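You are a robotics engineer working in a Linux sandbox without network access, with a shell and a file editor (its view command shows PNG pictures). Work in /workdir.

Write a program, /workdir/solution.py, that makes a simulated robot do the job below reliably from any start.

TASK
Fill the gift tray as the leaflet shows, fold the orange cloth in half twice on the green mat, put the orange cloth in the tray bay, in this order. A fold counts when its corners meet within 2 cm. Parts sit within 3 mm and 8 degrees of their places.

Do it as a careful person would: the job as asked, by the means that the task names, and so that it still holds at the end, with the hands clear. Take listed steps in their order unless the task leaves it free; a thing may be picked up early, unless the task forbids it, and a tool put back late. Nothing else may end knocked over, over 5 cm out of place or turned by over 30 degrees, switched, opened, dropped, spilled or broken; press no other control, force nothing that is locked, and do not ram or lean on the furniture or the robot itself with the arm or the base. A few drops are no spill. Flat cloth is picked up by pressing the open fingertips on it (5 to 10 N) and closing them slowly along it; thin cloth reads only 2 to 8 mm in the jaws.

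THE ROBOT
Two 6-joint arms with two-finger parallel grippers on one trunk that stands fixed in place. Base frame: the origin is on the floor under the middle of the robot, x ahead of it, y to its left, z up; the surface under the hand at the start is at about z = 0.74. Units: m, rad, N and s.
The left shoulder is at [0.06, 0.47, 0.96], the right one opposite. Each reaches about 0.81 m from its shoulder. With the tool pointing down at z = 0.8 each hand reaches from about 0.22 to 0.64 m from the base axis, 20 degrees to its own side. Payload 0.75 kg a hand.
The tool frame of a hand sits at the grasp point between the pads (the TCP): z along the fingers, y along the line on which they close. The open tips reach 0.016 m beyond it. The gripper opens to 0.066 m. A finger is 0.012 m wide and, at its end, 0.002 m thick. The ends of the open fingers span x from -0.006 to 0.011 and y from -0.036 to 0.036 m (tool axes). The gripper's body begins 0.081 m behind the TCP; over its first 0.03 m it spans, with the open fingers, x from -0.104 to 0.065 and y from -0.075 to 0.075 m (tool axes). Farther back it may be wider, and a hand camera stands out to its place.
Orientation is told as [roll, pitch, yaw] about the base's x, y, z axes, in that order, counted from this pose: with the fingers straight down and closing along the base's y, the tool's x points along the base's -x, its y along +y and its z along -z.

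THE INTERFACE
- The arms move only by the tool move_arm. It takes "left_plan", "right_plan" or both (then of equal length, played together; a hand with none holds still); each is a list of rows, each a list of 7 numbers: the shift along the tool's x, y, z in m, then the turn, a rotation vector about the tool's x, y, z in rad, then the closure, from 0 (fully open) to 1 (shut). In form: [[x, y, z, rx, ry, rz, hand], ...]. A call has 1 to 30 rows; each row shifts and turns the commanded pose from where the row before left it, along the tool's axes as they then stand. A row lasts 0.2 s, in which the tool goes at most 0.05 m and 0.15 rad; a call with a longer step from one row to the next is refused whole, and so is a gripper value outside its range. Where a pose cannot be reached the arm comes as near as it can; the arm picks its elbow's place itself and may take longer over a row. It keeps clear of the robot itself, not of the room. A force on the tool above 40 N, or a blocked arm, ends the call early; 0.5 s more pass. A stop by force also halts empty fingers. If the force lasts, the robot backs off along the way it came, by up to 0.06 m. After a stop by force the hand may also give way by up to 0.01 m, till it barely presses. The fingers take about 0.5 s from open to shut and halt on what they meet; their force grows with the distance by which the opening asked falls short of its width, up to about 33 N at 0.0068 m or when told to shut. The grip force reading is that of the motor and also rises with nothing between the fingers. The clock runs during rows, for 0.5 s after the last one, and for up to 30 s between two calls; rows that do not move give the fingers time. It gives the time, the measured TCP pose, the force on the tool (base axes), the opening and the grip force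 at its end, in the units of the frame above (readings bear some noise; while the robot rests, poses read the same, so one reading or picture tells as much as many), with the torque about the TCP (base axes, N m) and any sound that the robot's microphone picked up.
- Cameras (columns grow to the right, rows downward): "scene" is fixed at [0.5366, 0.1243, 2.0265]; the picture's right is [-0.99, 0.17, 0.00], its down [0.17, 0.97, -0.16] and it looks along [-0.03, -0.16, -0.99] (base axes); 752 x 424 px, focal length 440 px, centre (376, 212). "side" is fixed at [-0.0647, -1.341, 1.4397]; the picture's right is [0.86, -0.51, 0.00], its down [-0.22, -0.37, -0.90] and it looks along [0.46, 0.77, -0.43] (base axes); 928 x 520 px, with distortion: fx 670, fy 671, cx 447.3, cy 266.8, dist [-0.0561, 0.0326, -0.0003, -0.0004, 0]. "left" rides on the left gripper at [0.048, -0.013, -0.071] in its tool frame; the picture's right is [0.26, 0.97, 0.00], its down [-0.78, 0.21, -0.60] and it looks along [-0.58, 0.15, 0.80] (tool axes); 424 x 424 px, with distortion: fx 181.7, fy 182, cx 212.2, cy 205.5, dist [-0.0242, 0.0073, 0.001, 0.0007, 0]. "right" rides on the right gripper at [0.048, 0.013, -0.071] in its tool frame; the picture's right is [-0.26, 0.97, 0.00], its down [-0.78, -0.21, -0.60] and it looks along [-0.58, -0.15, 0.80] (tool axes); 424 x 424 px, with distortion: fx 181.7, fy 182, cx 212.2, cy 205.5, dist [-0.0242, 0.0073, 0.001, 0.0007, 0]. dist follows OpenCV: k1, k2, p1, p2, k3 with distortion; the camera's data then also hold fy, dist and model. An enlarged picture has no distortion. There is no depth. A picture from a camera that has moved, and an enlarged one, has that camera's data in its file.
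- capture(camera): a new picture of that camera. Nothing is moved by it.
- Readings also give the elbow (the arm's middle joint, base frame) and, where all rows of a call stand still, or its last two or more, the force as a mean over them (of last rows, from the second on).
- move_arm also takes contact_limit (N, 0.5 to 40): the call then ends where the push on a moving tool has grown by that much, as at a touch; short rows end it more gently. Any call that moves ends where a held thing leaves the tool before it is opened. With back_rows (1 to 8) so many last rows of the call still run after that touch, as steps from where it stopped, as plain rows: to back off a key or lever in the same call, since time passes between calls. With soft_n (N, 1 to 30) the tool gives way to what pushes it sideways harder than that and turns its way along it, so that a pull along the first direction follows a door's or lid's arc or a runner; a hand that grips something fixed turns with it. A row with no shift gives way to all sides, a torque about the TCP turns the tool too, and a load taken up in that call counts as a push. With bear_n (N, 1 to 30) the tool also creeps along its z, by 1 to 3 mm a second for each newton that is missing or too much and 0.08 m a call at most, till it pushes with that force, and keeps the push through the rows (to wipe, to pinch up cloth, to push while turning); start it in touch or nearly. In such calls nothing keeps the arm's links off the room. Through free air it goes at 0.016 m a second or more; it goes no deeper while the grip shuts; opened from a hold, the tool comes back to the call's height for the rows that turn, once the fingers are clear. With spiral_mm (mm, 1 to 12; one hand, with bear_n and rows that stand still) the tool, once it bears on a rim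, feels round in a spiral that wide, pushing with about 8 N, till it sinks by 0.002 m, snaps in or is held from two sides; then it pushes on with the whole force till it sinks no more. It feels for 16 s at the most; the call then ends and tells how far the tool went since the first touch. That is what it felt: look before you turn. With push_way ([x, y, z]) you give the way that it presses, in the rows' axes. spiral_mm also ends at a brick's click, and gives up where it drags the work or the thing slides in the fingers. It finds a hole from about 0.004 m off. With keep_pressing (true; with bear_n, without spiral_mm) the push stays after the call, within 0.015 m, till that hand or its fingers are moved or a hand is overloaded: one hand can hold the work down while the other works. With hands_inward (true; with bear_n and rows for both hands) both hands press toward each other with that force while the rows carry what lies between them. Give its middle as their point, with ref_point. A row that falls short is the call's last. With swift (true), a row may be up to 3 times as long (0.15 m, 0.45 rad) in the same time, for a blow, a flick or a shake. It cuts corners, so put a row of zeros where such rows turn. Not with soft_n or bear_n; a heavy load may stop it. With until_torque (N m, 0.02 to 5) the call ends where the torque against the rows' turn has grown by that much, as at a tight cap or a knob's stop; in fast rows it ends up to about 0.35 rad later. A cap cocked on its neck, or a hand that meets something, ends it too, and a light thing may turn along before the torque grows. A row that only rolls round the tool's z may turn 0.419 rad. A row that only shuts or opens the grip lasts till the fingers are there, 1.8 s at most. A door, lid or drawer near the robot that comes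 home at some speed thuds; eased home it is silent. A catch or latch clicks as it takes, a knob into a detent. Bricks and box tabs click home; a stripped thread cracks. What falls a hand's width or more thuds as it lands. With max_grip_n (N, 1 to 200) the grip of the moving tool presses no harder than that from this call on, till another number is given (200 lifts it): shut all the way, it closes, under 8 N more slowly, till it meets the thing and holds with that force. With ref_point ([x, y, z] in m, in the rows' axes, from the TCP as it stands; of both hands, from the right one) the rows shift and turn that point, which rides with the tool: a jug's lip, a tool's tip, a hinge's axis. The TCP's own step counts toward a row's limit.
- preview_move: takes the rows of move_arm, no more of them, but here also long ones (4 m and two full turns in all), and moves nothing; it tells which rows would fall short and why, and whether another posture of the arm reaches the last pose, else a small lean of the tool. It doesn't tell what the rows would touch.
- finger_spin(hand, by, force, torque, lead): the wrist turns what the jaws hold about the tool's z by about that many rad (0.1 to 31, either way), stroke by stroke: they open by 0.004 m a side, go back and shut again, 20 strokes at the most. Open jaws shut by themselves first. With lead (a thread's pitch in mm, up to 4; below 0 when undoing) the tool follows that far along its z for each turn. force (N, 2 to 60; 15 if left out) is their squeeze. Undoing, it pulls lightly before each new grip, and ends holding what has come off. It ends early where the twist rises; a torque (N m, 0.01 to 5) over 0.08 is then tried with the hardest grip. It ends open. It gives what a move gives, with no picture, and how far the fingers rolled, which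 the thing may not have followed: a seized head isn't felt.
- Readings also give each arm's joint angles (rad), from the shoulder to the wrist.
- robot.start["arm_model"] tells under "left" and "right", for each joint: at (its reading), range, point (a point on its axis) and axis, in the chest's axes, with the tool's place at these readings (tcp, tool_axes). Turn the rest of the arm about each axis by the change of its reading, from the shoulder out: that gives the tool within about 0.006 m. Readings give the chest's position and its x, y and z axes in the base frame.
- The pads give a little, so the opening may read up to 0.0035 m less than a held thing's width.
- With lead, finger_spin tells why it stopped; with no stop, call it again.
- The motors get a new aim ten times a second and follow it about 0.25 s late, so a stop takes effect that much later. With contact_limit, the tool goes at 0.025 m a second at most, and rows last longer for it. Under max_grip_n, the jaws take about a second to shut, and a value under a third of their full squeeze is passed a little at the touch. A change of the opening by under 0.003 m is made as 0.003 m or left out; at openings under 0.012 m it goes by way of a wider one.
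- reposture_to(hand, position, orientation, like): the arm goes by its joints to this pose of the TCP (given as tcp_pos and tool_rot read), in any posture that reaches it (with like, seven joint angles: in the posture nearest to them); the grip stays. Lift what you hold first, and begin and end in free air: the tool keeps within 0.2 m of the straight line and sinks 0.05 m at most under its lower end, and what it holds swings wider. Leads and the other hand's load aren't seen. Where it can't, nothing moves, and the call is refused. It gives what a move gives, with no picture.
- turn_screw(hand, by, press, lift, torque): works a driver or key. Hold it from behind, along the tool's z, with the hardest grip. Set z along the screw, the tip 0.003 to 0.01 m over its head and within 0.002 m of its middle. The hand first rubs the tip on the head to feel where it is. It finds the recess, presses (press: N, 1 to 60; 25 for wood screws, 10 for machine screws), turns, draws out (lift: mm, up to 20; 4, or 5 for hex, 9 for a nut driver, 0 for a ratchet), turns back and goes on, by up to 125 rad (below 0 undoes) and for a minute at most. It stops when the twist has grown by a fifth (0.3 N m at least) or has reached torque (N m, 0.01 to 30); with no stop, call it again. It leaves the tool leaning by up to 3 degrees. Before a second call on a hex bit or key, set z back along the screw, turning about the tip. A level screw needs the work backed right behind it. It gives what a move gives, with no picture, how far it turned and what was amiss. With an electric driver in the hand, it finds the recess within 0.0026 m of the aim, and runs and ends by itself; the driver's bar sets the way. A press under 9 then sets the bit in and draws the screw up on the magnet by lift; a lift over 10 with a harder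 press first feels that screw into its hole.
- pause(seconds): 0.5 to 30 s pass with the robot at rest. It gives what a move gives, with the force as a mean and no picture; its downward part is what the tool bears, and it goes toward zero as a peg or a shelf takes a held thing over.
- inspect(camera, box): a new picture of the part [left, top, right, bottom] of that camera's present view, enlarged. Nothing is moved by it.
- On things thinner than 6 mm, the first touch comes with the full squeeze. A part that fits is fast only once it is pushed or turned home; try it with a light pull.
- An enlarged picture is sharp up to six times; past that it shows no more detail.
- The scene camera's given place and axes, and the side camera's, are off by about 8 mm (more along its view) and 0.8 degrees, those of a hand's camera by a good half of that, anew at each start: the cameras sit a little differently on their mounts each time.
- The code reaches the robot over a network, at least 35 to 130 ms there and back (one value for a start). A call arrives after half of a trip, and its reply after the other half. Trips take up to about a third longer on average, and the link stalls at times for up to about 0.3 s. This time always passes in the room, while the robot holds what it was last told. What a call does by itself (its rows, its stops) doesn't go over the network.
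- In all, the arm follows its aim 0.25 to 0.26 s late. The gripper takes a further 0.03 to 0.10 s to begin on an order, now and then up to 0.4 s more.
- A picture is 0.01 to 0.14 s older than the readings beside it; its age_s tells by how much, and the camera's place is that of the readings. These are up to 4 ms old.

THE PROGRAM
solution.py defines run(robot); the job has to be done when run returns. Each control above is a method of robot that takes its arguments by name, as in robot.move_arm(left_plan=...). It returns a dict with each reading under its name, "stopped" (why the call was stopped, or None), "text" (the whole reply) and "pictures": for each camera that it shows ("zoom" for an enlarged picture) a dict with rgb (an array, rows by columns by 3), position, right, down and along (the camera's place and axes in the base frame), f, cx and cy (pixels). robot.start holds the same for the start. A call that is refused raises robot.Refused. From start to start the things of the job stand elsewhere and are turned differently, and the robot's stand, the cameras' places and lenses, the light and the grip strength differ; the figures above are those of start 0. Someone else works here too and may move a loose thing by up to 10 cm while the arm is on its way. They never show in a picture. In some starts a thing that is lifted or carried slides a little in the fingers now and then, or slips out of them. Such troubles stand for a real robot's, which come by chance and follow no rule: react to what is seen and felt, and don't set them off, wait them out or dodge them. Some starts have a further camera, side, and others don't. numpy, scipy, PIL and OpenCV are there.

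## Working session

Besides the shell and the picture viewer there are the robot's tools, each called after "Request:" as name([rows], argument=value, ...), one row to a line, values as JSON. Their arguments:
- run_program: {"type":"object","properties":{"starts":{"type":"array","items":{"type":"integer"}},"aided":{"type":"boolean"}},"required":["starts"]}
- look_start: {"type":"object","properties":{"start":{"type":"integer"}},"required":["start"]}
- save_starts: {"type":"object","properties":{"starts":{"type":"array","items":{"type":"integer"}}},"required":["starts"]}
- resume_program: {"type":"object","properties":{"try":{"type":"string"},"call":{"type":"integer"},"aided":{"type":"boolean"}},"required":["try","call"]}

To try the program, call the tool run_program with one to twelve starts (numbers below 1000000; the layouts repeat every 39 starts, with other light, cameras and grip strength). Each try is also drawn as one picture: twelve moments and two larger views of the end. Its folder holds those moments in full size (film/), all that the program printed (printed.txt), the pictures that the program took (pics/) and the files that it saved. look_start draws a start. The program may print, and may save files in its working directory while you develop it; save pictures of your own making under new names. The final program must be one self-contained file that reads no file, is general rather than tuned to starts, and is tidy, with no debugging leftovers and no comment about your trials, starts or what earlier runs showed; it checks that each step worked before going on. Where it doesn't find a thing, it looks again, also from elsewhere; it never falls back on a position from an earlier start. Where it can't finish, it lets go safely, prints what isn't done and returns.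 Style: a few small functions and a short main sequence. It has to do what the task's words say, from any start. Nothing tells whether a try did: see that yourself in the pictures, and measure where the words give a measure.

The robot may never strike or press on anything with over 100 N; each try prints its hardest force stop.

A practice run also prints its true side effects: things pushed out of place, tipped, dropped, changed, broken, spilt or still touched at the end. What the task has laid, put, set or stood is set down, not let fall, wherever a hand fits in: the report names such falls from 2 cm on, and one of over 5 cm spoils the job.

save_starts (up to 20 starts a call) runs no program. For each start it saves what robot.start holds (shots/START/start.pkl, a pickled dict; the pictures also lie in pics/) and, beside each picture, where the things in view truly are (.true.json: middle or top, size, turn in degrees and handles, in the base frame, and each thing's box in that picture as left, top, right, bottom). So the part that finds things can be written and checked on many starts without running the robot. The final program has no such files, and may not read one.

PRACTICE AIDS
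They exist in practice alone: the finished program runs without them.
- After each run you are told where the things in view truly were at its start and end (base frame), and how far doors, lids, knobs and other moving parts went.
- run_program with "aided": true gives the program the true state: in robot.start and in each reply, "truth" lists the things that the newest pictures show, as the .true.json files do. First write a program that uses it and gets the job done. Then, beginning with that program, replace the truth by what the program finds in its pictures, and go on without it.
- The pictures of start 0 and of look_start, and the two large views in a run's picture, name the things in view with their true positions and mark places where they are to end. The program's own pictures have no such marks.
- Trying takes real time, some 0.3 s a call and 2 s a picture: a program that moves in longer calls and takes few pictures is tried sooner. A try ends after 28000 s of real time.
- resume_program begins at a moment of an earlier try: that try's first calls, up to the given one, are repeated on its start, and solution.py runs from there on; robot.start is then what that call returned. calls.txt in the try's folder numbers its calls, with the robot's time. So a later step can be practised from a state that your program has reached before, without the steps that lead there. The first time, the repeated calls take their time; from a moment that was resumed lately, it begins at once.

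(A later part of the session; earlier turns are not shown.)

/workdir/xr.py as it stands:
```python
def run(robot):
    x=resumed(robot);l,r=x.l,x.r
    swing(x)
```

View /workdir/tmp/a.png

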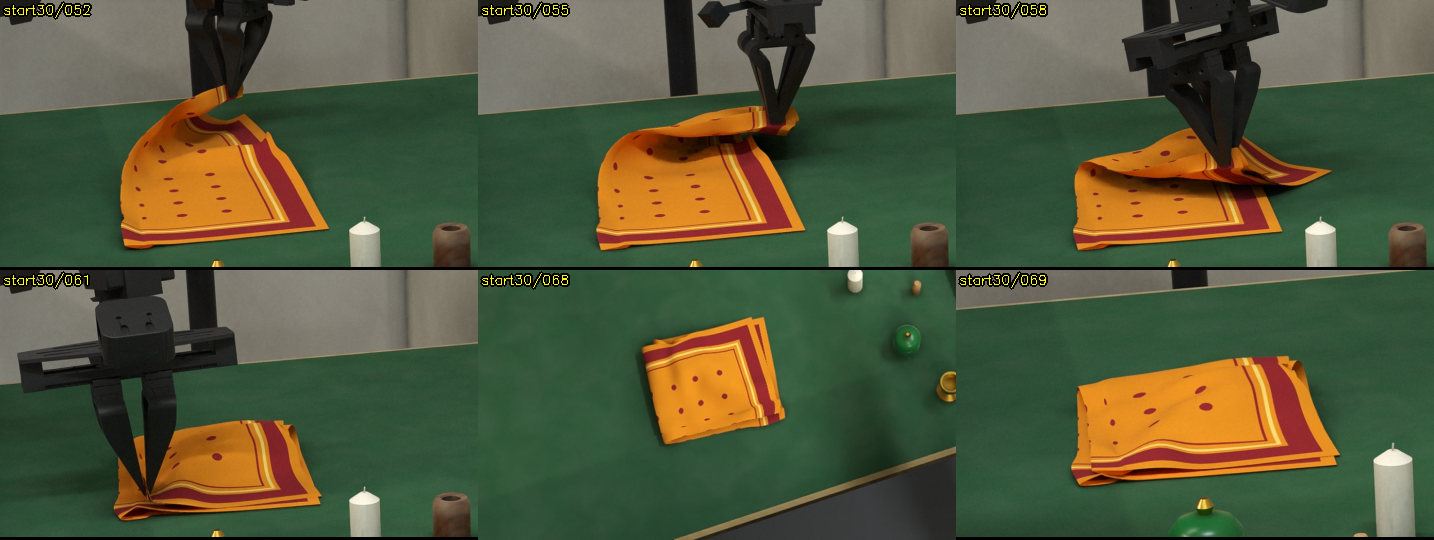

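```bash
cd /workdir && ls && cat src/a_geom.py
```

```text
__pycache__
an1.py
an2.py
an3.py
base.py
dev.py
fit1.py
fit2.py
last.py
mk.sh
pics
rs.sh
runs
sh.py
shots
solution.py
src
start0
tmp
tools_sheet.py
x1.py
x10r.py
x11r.py
x12r.py
x13r.py
x14r.py
x15r.py
x16r.py
x17r.py
x18.py
x18r.py
x19r.py
x2.py
x20.py
x20r.py
x21.py
x21r.py
x22.py
x2r.py
x3r.py
x4r.py
x5r.py
x6r.py
x7r.py
x8.py
x8r.py
x9r.py
xbase.py
xr.py
import cv2
import numpy as np
from scipy.ndimage import gaussian_filter, map_coordinates
from scipy.spatial.transform import Rotation

TABLE = 0.74
UP = np.array([0.0, 0.0, 1.0])
MM = 0.001
DEG = np.pi / 180

# Half length, half width, wall, rim height and floor height of the tray.
TRAY_X, TRAY_Y, WALL, RIM, FLOOR = 0.153, 0.122, 0.006, 0.024, 0.005
BAY_X, BLOCK_X, WELL_X, WELL_FLOOR = -0.031, 0.085, 0.116, 0.012
# The leaflet's row of wells from left to right: (y on the tray, radius).
WELLS = {"stand": (0.094, 0.0147), "blue jar": (0.053, 0.0197), "bell": (0.0023, 0.0227),
         "green jar": (-0.046, 0.0197), "candlestick": (-0.092, 0.0177)}

# Profiles of the turned parts as (radius, height) in mm.
JAR = [(16.2, 0), (18, 1.8), (18, 32), (16.5, 37.5), (12, 42), (2.6, 44.5), (4.3, 47), (1.7, 51)]
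PROFILES = {
    "stand": [(11.2, 0), (13, 2), (13, 30), (11.3, 34)],
    "blue jar": JAR,
    "green jar": JAR,
    "bell": [(20, 0), (21, 1), (21, 2.5), (19, 6.5), (17.3, 14), (14.5, 29), (12, 34), (5.6, 38.5),
             (6.7, 50), (6.7, 74), (4, 79)],
    "candlestick": [(15, 0), (16, 1), (16, 3.5), (5.6, 9), (5.6, 22), (13, 27), (13, 43), (14, 45), (14, 46)],
    "candle": [(9, 0), (10, 1), (10, 45.5), (1.5, 51)],
    "stick": [(5, 0), (6, 1), (6, 30), (3, 36)],
}


# ---------------------------------------------------------------- poses

def pose(position=(0, 0, 0), rotvec=(0, 0, 0)):
    T = np.eye(4)
    T[:3, :3] = cv2.Rodrigues(np.array(rotvec, float))[0]
    T[:3, 3] = position
    return T


def nudge(v):
    """The pose of a six-vector: a shift and a rotation vector."""
    return pose(v[:3], v[3:])


def six(T):
    return np.r_[T[:3, 3], Rotation.from_matrix(T[:3, :3]).as_rotvec()]


def inv(T):
    out = np.eye(4)
    out[:3, :3] = T[:3, :3].T
    out[:3, 3] = -T[:3, 3] @ T[:3, :3]
    return out


def carry(T, points):
    return np.asarray(points) @ T[:3, :3].T + T[:3, 3]


def unit(v):
    return v / np.maximum(np.linalg.norm(v, axis=-1, keepdims=True), 1e-12)


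def tool_pose(position, yaw=0.0, tilt=0.0, roll=0.0):
    """Fingers down, the camera's side facing away from yaw, the tips leaning toward yaw by tilt."""
    T = np.eye(4)
    T[:3, :3] = Rotation.from_euler("xyz", [roll, -tilt, yaw]).as_matrix() @ np.diag([-1.0, 1, -1])
    T[:3, 3] = position
    return T


def circle(radius, z, n=48):
    a = np.linspace(0, 2 * np.pi, n + 1)
    return np.c_[radius * np.cos(a), radius * np.sin(a), np.full(n + 1, z)]


# ---------------------------------------------------------------- pictures

class View:
    """One picture with its lens; stated is the camera's pose as the robot tells it."""

    def __init__(self, picture):
        self.rgb = np.asarray(picture["rgb"])
        self.size = np.array(self.rgb.shape[1::-1])
        self.focal = np.array([picture["f"], picture.get("fy", picture["f"])])
        self.centre = np.array([picture["cx"], picture["cy"]])
        self.dist = np.array(picture.get("dist", np.zeros(5)), float)
        self.stated = pose(picture["position"])
        axes = np.column_stack([picture[k] for k in ("right", "down", "along")])
        self.stated[:3, :3] = Rotation.from_matrix(axes).as_matrix()
        self.smooth = cv2.GaussianBlur(self.rgb.astype(np.float32), (0, 0), 0.7)

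    def project(self, points):
        """Pixels of points in the camera's frame."""
        xy = np.clip(points[..., :2] / np.maximum(points[..., 2:], 1e-3), -3, 3)
        x, y = xy[..., 0], xy[..., 1]
        k1, k2, p1, p2, k3 = self.dist
        r = x * x + y * y
        bent = xy * (1 + r * (k1 + r * (k2 + r * k3)))[..., None]
        bent += np.stack([2 * p1 * x * y + p2 * (r + 2 * x * x), p1 * (r + 2 * y * y) + 2 * p2 * x * y], -1)
        return self.centre + self.focal * bent

    def shows(self, pixels, margin=2):
        return ((pixels > margin) & (pixels < self.size - margin)).all(-1)

    def colours(self, pixels):
        at = [pixels[..., 1] - 0.5, pixels[..., 0] - 0.5]
        return np.stack([map_coordinates(self.smooth[..., c], at, order=1, mode="nearest") for c in range(3)], -1)

    def edge_profiles(self, pixels, normals, contrast, offsets):
        """Along each normal: how surely the wanted kind of edge is there (0 to 1), and how steep it is."""
        line = pixels[:, None] + offsets[None, :, None] * normals[:, None]
        inner, outer = self.colours(line - normals[:, None]), self.colours(line + normals[:, None])
        change = np.log(inner + 12) - np.log(outer + 12)
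        light = change.mean(-1)
        any_hue = np.sqrt(((change - light[..., None]) ** 2).sum(-1) * 2 + 0.05 * light ** 2)
        strength = np.where(contrast.any(1)[:, None], (change * contrast[:, None]).sum(-1), any_hue)
        sure = np.clip((strength - 0.05) / 0.17, 0, 1) * self.shows(line)
        return sure, np.linalg.norm(inner - outer, axis=-1)


# ---------------------------------------------------------------- models of what is seen

# How the log colour falls across an edge, from its left to its right as seen from outside the body.
ANY, WARM, PALE, DARK, HOLLOW = (0, 0, 0), (1, -1, 0), (-1, 1, 0), (-0.3, -0.3, -0.3), (-1.6, 0, 0)


def chain(points, contrast):
    """Rows (start, end, contrast) for the edges along a line of points."""
    points = np.asarray(points, float)
    return np.c_[points[:-1], points[1:], np.tile(contrast, (len(points) - 1, 1))]


def ray_points(eye, points, axis, levels):
    """Where the rays from eye through the points cross the levels, and how far along that is."""
    way = points - eye
    t = (levels[None] - eye[axis]) / np.where(abs(way[:, axis]) < 1e-9, 1e-9, way[:, axis])[:, None]
    return eye + t[..., None] * way[:, None], t


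class Part:
    """A turned part. It stands on a level or rides in a hand; its numbers are kept under its name."""

    def __init__(self, name):
        self.name, self.keys = name, [name]
        self.radii, self.heights = np.array(PROFILES[name], float).T * MM
        self.radius, self.height = self.radii.max(), self.heights[-1]
        self.levels = np.unique(np.r_[self.heights, np.arange(0, self.height, 0.002)])
        self.hand = None

    def pose(self, state):
        own = nudge(np.r_[state[self.name], 0])
        return own if self.hand is None else self.hand.true(state) @ self.seat @ own

    def edges(self, eye):
        rows = [chain(circle(r, z), ANY) for r, z in zip(self.radii, self.heights)]
        heading, away = np.arctan2(eye[1], eye[0]), max(np.hypot(*eye[:2]), 1e-6)
        for i, slope in enumerate(np.diff(self.radii) / np.diff(self.heights)):
            grazing = (self.radii[i] + slope * (eye[2] - self.heights[i])) / away
            for a in (heading + np.arccos(grazing) * np.array([-1, 1]) if abs(grazing) < 1 else []):
                r, z = self.radii[i:i + 2], self.heights[i:i + 2]
                rows.append(chain(np.c_[r * np.cos(a), r * np.sin(a), z], ANY))
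        rows = np.vstack(rows)
        return rows[~self.hides(eye, (rows[:, :3] + rows[:, 3:6]) / 2, -0.15 * MM, np.inf)]

    def hides(self, eye, points, margin=0.001, reach=1.0):
        at, t = ray_points(eye, points, 2, self.levels)
        inside = np.hypot(at[..., 0], at[..., 1]) < np.interp(self.levels, self.heights, self.radii) + margin
        return (inside & (t > 0) & (t < reach)).any(1)


class Tray:
    keys = ["tray"]

    def pose(self, state):
        x, y, yaw = state["tray"]
        return pose((x, y, TABLE), UP * yaw)

    def edges(self, eye):
        rows = [chain(circle(r, RIM) + (WELL_X, y, 0), HOLLOW) for y, r in WELLS.values()]
        for out in np.array([(1.0, 0, 0), (0, 1, 0), (-1, 0, 0), (0, -1, 0)]):
            along = np.cross(UP, out)
            half, length = abs(out) @ (TRAY_X, TRAY_Y, 0), abs(along) @ (TRAY_X, TRAY_Y, 0)
            line = np.linspace(-1, 1, 31)[:, None] * along * (length - 0.012)
            outer, inner = line + out * half, line[::-1] + out * (half - WALL)
            outer[:, 2] = RIM if eye @ out < half else 0
            inner[:, 2] = np.where((eye @ out > half - WALL) | (inner[:, 0] > BLOCK_X), RIM, FLOOR)
            rows += [chain(outer, WARM), chain(inner, PALE)]
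        rows = np.vstack(rows)
        low = (rows[:, 2] == FLOOR) | (rows[:, 5] == FLOOR)
        crossing = ray_points(eye, rows[:, :3], 2, np.array([RIM]))[0][:, 0]
        in_bay = (abs(crossing[:, :2] - (BAY_X, 0)) < TRAY_Y - WALL).all(1)
        return rows[~low | (in_bay & (rows[:, 2] == rows[:, 5]))]

    def hides(self, eye, points):
        at = ray_points(eye, points, 2, np.array([RIM]))[0][:, 0]
        return (points[:, 2] < RIM + MM) & (abs(at[:, :2]) < (TRAY_X + MM, TRAY_Y + MM)).all(1)


class Oblong:
    """A flat rectangle on the table, with the numbers x, y, yaw and its two half sides."""
    CORNERS = np.array([(-1.0, 1, 0), (-1, -1, 0), (1, -1, 0), (1, 1, 0)])

    def __init__(self, name, contrast, height):
        self.keys, self.height = [name], height
        self.rows = np.vstack([chain(np.linspace(a, b, 40), contrast)
                               for a, b in zip(self.CORNERS, np.roll(self.CORNERS, -1, 0))])

    def pose(self, state):
        x, y, yaw, a, b = state[self.keys[0]]
        return pose((x, y, TABLE + self.height), UP * yaw) @ np.diag([a, b, 1, 1])

    def edges(self, eye):
        return self.rows


def in_fingers(points, opening, margin):
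    """Which points of the tool's frame lie within margin of a finger."""
    x, y, z = points[..., 0], abs(points[..., 1]) - opening / 2, points[..., 2]
    levels = [-0.081, -0.045, -0.028, -0.015, 0.0175]
    return ((z < 0.0175 + margin) & (z > -0.081)
            & (x > np.interp(z, levels, [-0.026, -0.023, -0.017, -0.0125, -0.0015]) - margin)
            & (x < np.interp(z, levels, [0.026, 0.025, 0.019, 0.015, 0.0085]) + margin)
            & (y > np.interp(z, levels, [0.002, 0.005, 0.004, 0.003, 0.0]) - margin)
            & (y < np.interp(z, levels, [0.042, 0.042, 0.031, 0.015, 0.002]) + margin))


class Fingers:
    """The two fingers as the hand's own camera sees them."""
    keys = []
    OUTLINE = np.array([(15.1, 14.6, -15), (8.4, 0.65, 17.7), (-1.4, 0.1, 16.4), (-21.2, 5.5, -40)]) * MM

    def __init__(self, hand):
        self.hand = hand

    def pose(self, state):
        return self.hand.true(state)

    def edges(self, eye):
        line = self.OUTLINE + (0, self.hand.opening / 2, 0)
        return np.vstack([chain(line, DARK), chain(line[::-1] * (1, -1, 1), DARK)])

    def hides(self, eye, points):
        at, t = ray_points(eye, points, 2, np.arange(-0.064, 0.0185, 0.0015))
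        lean = in_fingers(at, self.hand.opening, 0.0012) & (t > 0) & (t < 1)
        return lean.any(1) | (points[:, 2] < eye[2] + 0.01)


# ---------------------------------------------------------------- fitting models to pictures

class Belief(dict):
    """Named groups of numbers with their joint covariance, updated picture by picture."""

    def __init__(self):
        super().__init__()
        self.slots, self.cov = {}, np.zeros((0, 0))

    def reset(self, name, mean, sigma):
        if name not in self.slots:
            self.slots[name] = len(self.cov) + np.arange(len(sigma))
            self.cov = np.pad(self.cov, (0, len(sigma)))
        slot = self.slots[name]
        self[name] = np.zeros(len(slot)) + mean
        self.cov[slot] = self.cov[:, slot] = 0
        self.cov[slot, slot] = np.square(sigma)

    def loosen(self, name, sigma):
        self.cov[self.slots[name], self.slots[name]] += np.square(sigma)

    def fade(self, name, kept, sigma):
        """Lets numbers drift back toward zero, with sigma as their spread when all is forgotten."""
        slot = self.slots[name]
        self[name] = self[name] * kept
        self.cov[slot] *= kept
        self.cov[:, slot] *= kept
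        self.loosen(name, sigma * np.sqrt(1 - kept ** 2))

    def sigma(self, name):
        return np.sqrt(np.diag(self.cov)[self.slots[name]])

    def modes(self, names):
        """Columns by which all numbers move for independent unit errors in the named ones."""
        rows = np.concatenate([self.slots[n] for n in dict.fromkeys(names)])
        root = np.linalg.cholesky(self.cov[np.ix_(rows, rows)] + 1e-14 * np.eye(len(rows)))
        return np.linalg.solve(root, self.cov[rows]).T

    def shifted(self, change):
        return {name: self[name] + change[slot] for name, slot in self.slots.items()}


class Outline:
    """Points along the visible edges of some bodies, and how their pixels move with the modes."""

    def __init__(self, view, camera, bodies, covers, belief, modes, e):
        def placed(e):
            state = belief.shifted(modes @ e)
            to_camera = inv(camera.pose(state))
            return [to_camera @ b.pose(state) for b in bodies]

        state = belief.shifted(modes @ e)
        here = placed(e)
        others = np.array([placed(e + 1e-3 * step) for step in np.eye(len(e))])
        blocks = [(b, inv(b.pose(state)) @ camera.pose(state)) for b in covers]
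        columns = []
        for i, (body, T) in enumerate(zip(bodies, here)):
            points, tangents, contrast = self.sample(view, body.edges(inv(T)[:3, 3]), T)
            seen = view.shows(view.project(carry(T, points)), 4)
            for cover, to_cover in blocks:
                if cover is not body:
                    seen[seen] = ~cover.hides(to_cover[:3, 3], carry(to_cover @ T, points[seen]))
            points, tangents, contrast = points[seen], tangents[seen], contrast[seen]
            pixels = view.project(carry(T, points))
            along = unit(view.project(carry(T, points + 1e-5 * tangents)) - pixels)
            moved = view.project(np.einsum("kij,nj->nki", others[:, i, :3], np.c_[points, np.ones(len(points))]))
            columns.append((pixels, along[:, ::-1] * (-1, 1), contrast, (moved - pixels[:, None]) / 1e-3,
                            np.full(len(points), i)))
        self.pixels, self.normals, self.contrast, motion, self.owner = map(np.concatenate, zip(*columns))
        self.slopes = np.einsum("nki,ni->nk", motion, self.normals)
        self.counts = np.bincount(self.owner, minlength=len(bodies))

    @staticmethod
    def sample(view, rows, T):
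        ends = carry(T, rows[:, :6].reshape(-1, 2, 3))
        pixels = view.project(ends)
        useful = (ends[..., 2] > 0.01).all(1) & view.shows(pixels, -view.size.min() / 2).any(1)
        rows, lengths = rows[useful], np.linalg.norm(pixels[useful, 1] - pixels[useful, 0], axis=1)
        total = np.r_[0, np.cumsum(lengths)]
        at = np.interp(np.arange(1, total[-1], max(2.5, total[-1] / 400)), total, np.arange(len(total)))
        rows, way = rows[at.astype(int)], rows[at.astype(int), 3:6] - rows[at.astype(int), :3]
        return rows[:, :3] + (at % 1)[:, None] * way, unit(way), rows[:, 6:]


def coarse_match(view, outline, e, spread, rng):
    """The best of many random tries round e, drawn ever closer. Gives it and the spread left."""
    reach = int(np.clip(3.5 * np.sqrt((outline.slopes ** 2).sum(1).max()) * spread, 5, 70))
    sure, _ = view.edge_profiles(outline.pixels, outline.normals, outline.contrast, np.arange(-reach, reach + 1.0))
    weights = 1 / np.sqrt(outline.counts[outline.owner] + 30)
    sure = np.pad(sure * weights[:, None], ((0, 0), (1, 1)))
    best, root = np.zeros(len(e)), np.eye(len(e)) * spread
    for _ in range(6):
        tries = best + rng.standard_normal((1200, len(e))) @ root
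        blur = max(0.3 * np.sqrt(((outline.slopes @ root.T) ** 2).sum(1).mean()), 0.7)
        soft = gaussian_filter(sure, (0, blur), mode="constant") * np.sqrt(1 + (blur / 1.2) ** 2)
        columns = np.clip(np.rint(tries @ outline.slopes.T).astype(int) + reach + 1, 0, 2 * reach + 2)
        score = 3 * np.minimum(soft, weights[:, None])[np.arange(len(sure)), columns].sum(1)
        elite = tries[np.argsort(score - 0.5 * ((e + tries) ** 2).sum(1))[-60:]]
        best = elite.mean(0)
        root = np.linalg.cholesky(np.cov(elite.T) + 0.15 * root.T @ root).T
    return e + best


def fine_match(view, outline, e, reach):
    """One robust step toward the nearest edges. Gives e, its information, and which points lie on edges."""
    offsets = np.arange(-reach - 0.5, reach + 0.6, 0.5)
    sure, steep = view.edge_profiles(outline.pixels, outline.normals, outline.contrast, offsets)
    peak = np.zeros(steep.shape, bool)
    peak[:, 1:-1] = (steep[:, 1:-1] >= steep[:, :-2]) & (steep[:, 1:-1] > steep[:, 2:])
    merit = peak * sure * steep ** 0.5 * np.exp(-0.5 * (offsets / reach) ** 2)
    rows, k = np.arange(len(merit)), merit.argmax(1).clip(1, len(offsets) - 2)
    a, b, c = steep[rows, k - 1], steep[rows, k], steep[rows, k + 1]
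    found = offsets[k] + 0.25 * np.clip((a - c) / np.minimum(a - 2 * b + c, -1e-6), -1, 1)
    trust = (merit[rows, k] > 0) * sure[rows, k] / (0.6 ** 2 * (1 + outline.counts[outline.owner] / 25))
    step = np.zeros(len(e))
    for scale in np.geomspace(reach, max(0.6, reach / 4), 5):
        weighted = outline.slopes.T * trust / (1 + ((found - outline.slopes @ step) / scale) ** 2)
        information = np.eye(len(e)) + weighted @ outline.slopes
        step = np.linalg.solve(information, weighted @ found - e)
    return e + step, information, (trust > 0) & (sure[rows, k] > 0.3) & (abs(found - outline.slopes @ step) < 1.5)


class Fit:
    """Matches bodies to a view. support tells the share of each outline that lies on edges; keep() adopts it."""

    def __init__(self, belief, view, camera, bodies, covers=()):
        self.belief, self.modes = belief, belief.modes(camera.keys + [k for b in bodies for k in b.keys])
        self.e, self.information = np.zeros(self.modes.shape[1]), np.eye(self.modes.shape[1])
        self.support, self.counts = dict.fromkeys(bodies, 0.0), dict.fromkeys(bodies, 0)
        rng = np.random.default_rng(0)
        for spread, reach in ((1.2, 0), (0.4, 0), (0, 5), (0, 3), (0, 2)):
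            self.outline = outline = Outline(view, camera, bodies, covers, belief, self.modes, self.e)
            if len(outline.pixels) < 8:
                return
            if reach:
                self.e, self.information, self.on_edge = fine_match(view, outline, self.e, reach)
            elif np.sqrt((outline.slopes ** 2).sum(1).mean()) * spread > 1.5:
                self.e = coarse_match(view, outline, self.e, spread, rng)
        hits = np.bincount(outline.owner, self.on_edge, len(bodies))
        self.support = dict(zip(bodies, hits / np.maximum(outline.counts, 1)))
        self.counts = dict(zip(bodies, outline.counts))

    def state(self):
        return self.belief.shifted(self.modes @ self.e)

    def keep(self):
        self.belief.update(self.state())
        self.belief.cov -= self.modes @ (np.eye(len(self.e)) - np.linalg.inv(self.information)) @ self.modes.T
```

```bash
cd /workdir && cat src/b_arm.py && cat xbase.py && cat rs.sh mk.sh
```

```text
# ---------------------------------------------------------------- arms

JOINTS = [0, 1, 3, 4, 5, 6]
# Half the way by which each joint's command can move before friction lets the joint follow.
PLAY = np.array([0.15, 0.62, 0.42, 0.28, 0.3, 0.22]) * DEG
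SAG = np.array([0.0007] * 3 + [0.2 * DEG] * 3)
JAWS, TIPS, REACH = 0.066, 0.017, 0.597


def between(start, goal, step=0.03, turn=0.1, count=1):
    """Poses along the straight way from start to goal."""
    change = six(inv(start) @ goal)
    count = int(max(count, np.ceil(np.linalg.norm(change[:3]) / step), np.ceil(np.linalg.norm(change[3:]) / turn)))
    return [start @ nudge(change * (i + 1) / count) for i in range(count)]


def shifted(T, by):
    return pose(by) @ T


class Arm:
    """One arm with its hand and camera. Goals are true poses; the belief holds how the readings err."""

    def __init__(self, robot, belief, side):
        self.robot, self.belief, self.side = robot, belief, side
        model, chest = robot.start["arm_model"][side], np.array(robot.start["chest position"])
        self.rest, self.limits = np.array(model["at"])[JOINTS], np.array(model["range"])[JOINTS]
        self.pivots, self.axes = np.array(model["point"])[JOINTS] + chest, unit(np.array(model["axis"])[JOINTS])
        self.home = pose(model["tcp"] + chest, Rotation.from_matrix(np.transpose(model["tool_axes"])).as_rotvec())
        self.shoulder = self.pivots[1]
        self.keys = [f"{side} {what}" for what in ("joints", "tool", "sag", "mount")]
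        belief.reset(self.keys[0], 0, np.array([1, 1, 1, 2.5, 2.5, 2.5]) * DEG)
        belief.reset(self.keys[1], 0, [0.002] * 3 + [0.4 * DEG] * 3)
        belief.reset(self.keys[2], 0, SAG)
        belief.reset(self.keys[3], 0, [0.005] * 3 + [0.4 * DEG] * 3)
        self.q, self.slack, self.closure = self.rest, np.zeros(6), 0.0
        self.read(robot.start)
        self.aim = self.q
        self.mount = inv(self.forward(self.q)[0]) @ View(robot.start["pictures"][side]).stated

    def forward(self, q):
        """The tool's pose and Jacobian at these joint angles."""
        T, pivots, axes = np.eye(4), [], []
        for pivot, axis, angle in zip(self.pivots, self.axes, q - self.rest):
            pivots.append(carry(T, pivot))
            axes.append(T[:3, :3] @ axis)
            turn = pose(rotvec=axis * angle)
            turn[:3, 3] = pivot - turn[:3, :3] @ pivot
            T = T @ turn
        T = T @ self.home
        return T, np.hstack([np.cross(axes, T[:3, 3] - pivots), axes]).T

    def solve(self, goal, q):
        for _ in range(25):
            T, J = self.forward(q)
            miss = np.r_[goal[:3, 3] - T[:3, 3], cv2.Rodrigues(goal[:3, :3] @ T[:3, :3].T)[0].ravel()]
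            if abs(miss).max() < 1e-5:
                break
            step = np.linalg.solve(J.T @ J + 1e-6 * np.eye(6), J.T @ miss)
            q = np.clip(q + step / max(1, abs(step).max() / 0.4), *self.limits.T)
        return q

    def wrist(self, T):
        return carry(T @ inv(self.home), self.pivots[4])

    def stretch(self, T):
        """How far the wrist is from the shoulder with the tool at T."""
        return np.linalg.norm(self.wrist(T) - self.shoulder)

    def true(self, state=None):
        joints, tool, sag, _ = ((state or self.belief)[k] for k in self.keys)
        return self.forward(self.q + joints)[0] @ nudge(tool + sag)

    def pose(self, state):
        """Where the hand's camera truly is."""
        return self.true(state) @ self.mount @ nudge(state[self.keys[3]])

    def read(self, reply):
        roll, pitch, yaw = reply[f"{self.side}_tool_rot"]
        self.arrive(tool_pose(reply[f"{self.side}_tcp_pos"], yaw, -pitch, roll),
                    np.array(reply[f"{self.side}_joint angles"])[JOINTS])
        self.opening = reply[f"{self.side}_grip_width"]
        self.force = np.array(reply[f"{self.side}_contact_force"])

    def arrive(self, reading, near):
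        before, self.q = self.q, self.solve(reading, near)
        self.belief.fade(self.keys[2], np.exp(-np.linalg.norm(self.q - before) / 0.7), SAG)
        return self.q - before

    def look(self, box=None):
        if box is None:
            view = View(self.robot.capture(camera=self.side)["pictures"][self.side])
        else:
            view = View(self.robot.inspect(camera=self.side, box=[int(v) for v in box])["pictures"]["zoom"])
        self.arrive(view.stated @ inv(self.mount), self.q)
        return view

    def rows(self, path, closures):
        """Rows that lead the true tool along the path, each joint's command ahead by its play."""
        joints, tool, sag, _ = (self.belief[k] for k in self.keys)
        q, aim, rows = self.q, self.forward(self.aim)[0], []
        bias = self.aim - self.q - self.slack
        for goal, closure in zip(path, np.broadcast_to(closures, len(path))):
            goal = goal @ inv(nudge(tool + sag))
            goal = shifted(goal, -max(self.stretch(goal) - REACH, 0) * unit(self.wrist(goal) - self.shoulder))
            before, q = q, self.solve(goal, q + joints) - joints
            self.slack = np.clip(self.slack + 6 * (q - before), -PLAY, PLAY)
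            self.aim = q + bias + self.slack
            row = six(inv(aim) @ self.forward(self.aim)[0])
            row /= max(1, np.linalg.norm(row[:3]) / 0.049, np.linalg.norm(row[3:]) / 0.148)
            aim = aim @ nudge(row)
            rows.append([*map(float, row), float(closure)])
        self.aim, self.closure = self.solve(aim, self.aim), rows[-1][6]
        return rows

    def still(self, closures):
        """Rows that only work the jaws."""
        self.closure = float(closures[-1])
        return [[0.0] * 6 + [float(c)] for c in closures]

    def play(self, rows, **options):
        return play({self: rows}, **options)

    def go(self, goal, closure=None, step=0.03, **options):
        path = between(self.true(), goal, step)
        return self.play(self.rows(path, self.closure if closure is None else closure), **options)

    def settle(self, goal, within=0.0005, tries=5):
        """Small steps till the tool rests at the goal."""
        for _ in range(tries):
            miss = six(inv(goal) @ self.true())
            if np.linalg.norm(miss[:3]) < within and np.linalg.norm(miss[3:]) < 0.4 * DEG:
                break
            self.go(goal)


def play(plans, **options):
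    """Plays the rows of one or both arms. Gives why they were stopped, if they were."""
    arms = list(plans)
    for first in range(0, len(plans[arms[0]]), 30):
        reply = arms[0].robot.move_arm(**{f"{a.side}_plan": plans[a][first:first + 30] for a in arms}, **options)
        for arm in arms:
            arm.read(reply)
            arm.reply = reply
            if reply["stopped"] or "bear_n" in options:
                arm.aim, arm.slack = arm.q, np.zeros(6)
        if reply["stopped"]:
            break
    return reply["stopped"]


class Overhead:
    """The fixed camera above the table."""
    keys = ["scene"]

    def __init__(self, robot, belief):
        self.robot, self.first = robot, View(robot.start["pictures"]["scene"])
        belief.reset("scene", 0, [0.008, 0.008, 0.016] + [0.8 * DEG] * 3)

    def pose(self, state):
        return self.first.stated @ nudge(state["scene"])

    def look(self, box=None):
        if box is None:
            return View(self.robot.capture(camera="scene")["pictures"]["scene"])
        return View(self.robot.inspect(camera="scene", box=[int(v) for v in box])["pictures"]["zoom"])


def box_round(view, camera, points, margin=4):
    """The part of the camera's view that holds these points."""
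    pixels = view.project(carry(inv(camera), points))
    low = np.clip(pixels.min(0) - margin, 0, view.size - 24)
    return np.r_[low, np.clip(pixels.max(0) + margin, low + 24, view.size)]

LAYOUTS=[[0.4, 0.147], [0.484, 0.206], [0.407, 0.073], [0.448, 0.125], [0.451, 0.258], [0.451, 0.092], [0.452, 0.245], [0.491, 0.099], [0.426, 0.134], [0.429, 0.229], [0.398, 0.139], [0.433, 0.137], [0.423, 0.176], [0.431, 0.154], [0.413, 0.159], [0.448, 0.077], [0.434, 0.256], [0.441, 0.24], [0.438, 0.14], [0.402, 0.143], [0.436, 0.045], [0.483, 0.07], [0.458, 0.154], [0.424, 0.258], [0.406, 0.128], [0.396, 0.109], [0.529, 0.063], [0.486, 0.018], [0.423, 0.163], [0.423, 0.166], [0.439, 0.009], [0.408, 0.159], [0.452, 0.218], [0.42, 0.234], [0.406, 0.141], [0.467, 0.124], [0.47, 0.129], [0.453, 0.147], [0.429, 0.117]]

import time,pickle
np.set_printoptions(suppress=True,linewidth=200)
NAMES={'incense stand':'stand','blue powder jar':'blue jar','brass bell':'bell','green powder jar':'green jar','brass candlestick':'candlestick','white candle':'candle','stubby incense stick':'stick'}
def draw(view,fit,scale=1):
    im=cv2.resize(view.rgb[:,:,::-1],None,fx=scale,fy=scale,interpolation=cv2.INTER_CUBIC)
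    ok=getattr(fit,'on_edge',np.zeros(len(fit.outline.pixels),bool))
    for u,o in zip(fit.outline.pixels,ok): cv2.circle(im,tuple(((u*scale-.5)*16).astype(int)),12,(255,255,0) if o else (255,0,255),-1,cv2.LINE_AA,4)
    return im
class Counted:
    def __init__(s,robot,start=None,n=0): s._r=robot;s.start=start or robot.start;s.n=n;s.Refused=robot.Refused
    def __getattr__(s,k):
        f=getattr(s._r,k)
        def g(**kw):
            s.n+=1;return f(**kw)
        return g
def slim(st):
    out={k:v for k,v in st.items() if k!='pictures'}
    out['pictures']={c:{**p,'rgb':p['rgb'].shape} for c,p in st['pictures'].items()}
    return out
def resumed(robot):
    import base64,zlib
    d=pickle.loads(zlib.decompress(base64.b64decode(CP)));st=d['start']
    for p in st['pictures'].values(): p['rgb']=np.zeros(p['rgb'],np.uint8)
    x=X(Counted(robot,st,d['n']),False)
    x.b.update(d['b']);x.b.slots,x.b.cov=d['slots'],d['cov'];x.v=d['v']
    for a in(x.l,x.r): a.__dict__.update(d[a.side])
    return x
class X:
    def cp(s,tag=''):
        d=dict(start=slim(s.robot.start),n=s.robot.n,b=dict(s.b),slots=s.b.slots,cov=s.b.cov,v=s.v)
        for a in(s.l,s.r): d[a.side]={k:getattr(a,k) for k in('q','aim','slack','closure','opening')}
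        pickle.dump(d,open('cp_%d.pkl'%s.robot.n,'wb'));print('checkpoint',tag,s.robot.n)
    def __init__(s,robot,fresh=True):
        if fresh: robot=Counted(robot)
        s.v={};s.robot=robot;s.b=Belief();s.l,s.r=Arm(robot,s.b,'left'),Arm(robot,s.b,'right');s.top=Overhead(robot,s.b)
        s.T=T={t['name']:t for t in robot.start['truth']};s.n=0
        c=T['orange cloth'];s.C=C=np.array(c['own_corners']);s.id=int(np.argmin(np.linalg.norm(np.array(LAYOUTS)-c['centre'][:2],axis=1)))
        u=(C[2]+C[3]-C[0]-C[1])/2;v=(C[0]+C[3]-C[1]-C[2])/2
        s.b.reset('cloth',[*C.mean(0)[:2],np.arctan2(u[1],u[0]),np.linalg.norm(u)/2,np.linalg.norm(v)/2],[.0005,.0005,.002,.001,.001])
        s.b.reset('mat',[*T['green mat']['top'][:2],0,.34,.54],[.0005,.0005,.001,.001,.001])
        s.b.reset('tray',[*T['red-lined gift tray']['centre'][:2],0],[.0004,.0004,.001])
        s.cloth,s.mat,s.tray=Oblong('cloth',WARM,.001),Oblong('mat',PALE,0),Tray()
        for a in(s.l,s.r)*fresh:
            f=Fingers(a);F=Fit(s.b,View(robot.start['pictures'][a.side]),a,[f]);F.keep()
    def calib(s,a,bodies=None,quiet=False):
        v=a.look();f=Fingers(a);before=a.true()
        F=Fit(s.b,v,a,bodies or [s.cloth,s.mat,s.tray],[f,s.tray]);F.keep();d=six(inv(before)@a.true())
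        quiet or print(' calib',a.side,' '.join('%.1f(%d)'%(F.support[x],F.counts[x]) for x in F.support),'moved',(d[:3]*1e3).round(1),(d[3:]/DEG).round(2),'J',(s.b[a.keys[0]]/DEG).round(1))
        s.n+=1;cv2.imwrite('fit%02d.png'%s.n,draw(v,F))
    def truth(s,tag='',side=True):
        r=s.robot.capture(camera='scene');c=[t for t in r['truth'] if t['name']=='orange cloth'][0];s.C=np.array(c['own_corners'])
        tag and print(tag,' '.join('%d,%d,%d'%tuple(p) for p in ((s.C-[0,0,.74])*1000).round()),'top %d'%((c['top_z']-.74)*1000),'open',c['lies_open'])
        return s.C
    def zoom(s,cam,P,r):
        v=View(s.robot.start['pictures'][cam]);P=np.array(P)
        s.robot.inspect(camera=cam,box=[int(x) for x in box_round(v,v.stated,P+r*np.array([(1,1,0),(1,-1,0),(-1,1,0),(-1,-1,0),(0,0,.7)]))])
    def show(s,a,tag,goal=None):
        T=a.true();e='' if goal is None else 'miss %s %s'%(((T[:3,3]-goal[:3,3])*1e3).round(1),(six(inv(goal)@T)[3:]/DEG).round(1))
        print(tag,a.side[0],'t=%.0f'%a.reply['time_s'],e or T[:3,3].round(3),'Fz',a.force[2],'w',a.opening,a.reply[a.side+'_gripper_force'],(a.reply['stopped'] or '')[:70])
#!/bin/bash
# usage: ./rs.sh runs/NNN_startS/cp_N.pkl 'python statements'
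printf 'def run(robot):\n    x=resumed(robot);l,r=x.l,x.r\n    %s\n' "$2" > xr.py
CP=$1 ./mk.sh x2.py x8.py x18.py x20.py x21.py x22.py xr.py
#!/bin/bash
# usage: [CP=runs/NNN_startS/cp_N.pkl] ./mk.sh files...
cat src/a_geom.py src/b_arm.py xbase.py "$@" > solution.py
[ -n "$CP" ] && python3 -c "import zlib,base64;print('CP=',repr(base64.b64encode(zlib.compress(open('$CP','rb').read()))))" >> solution.py
python3 -m py_compile solution.py
```

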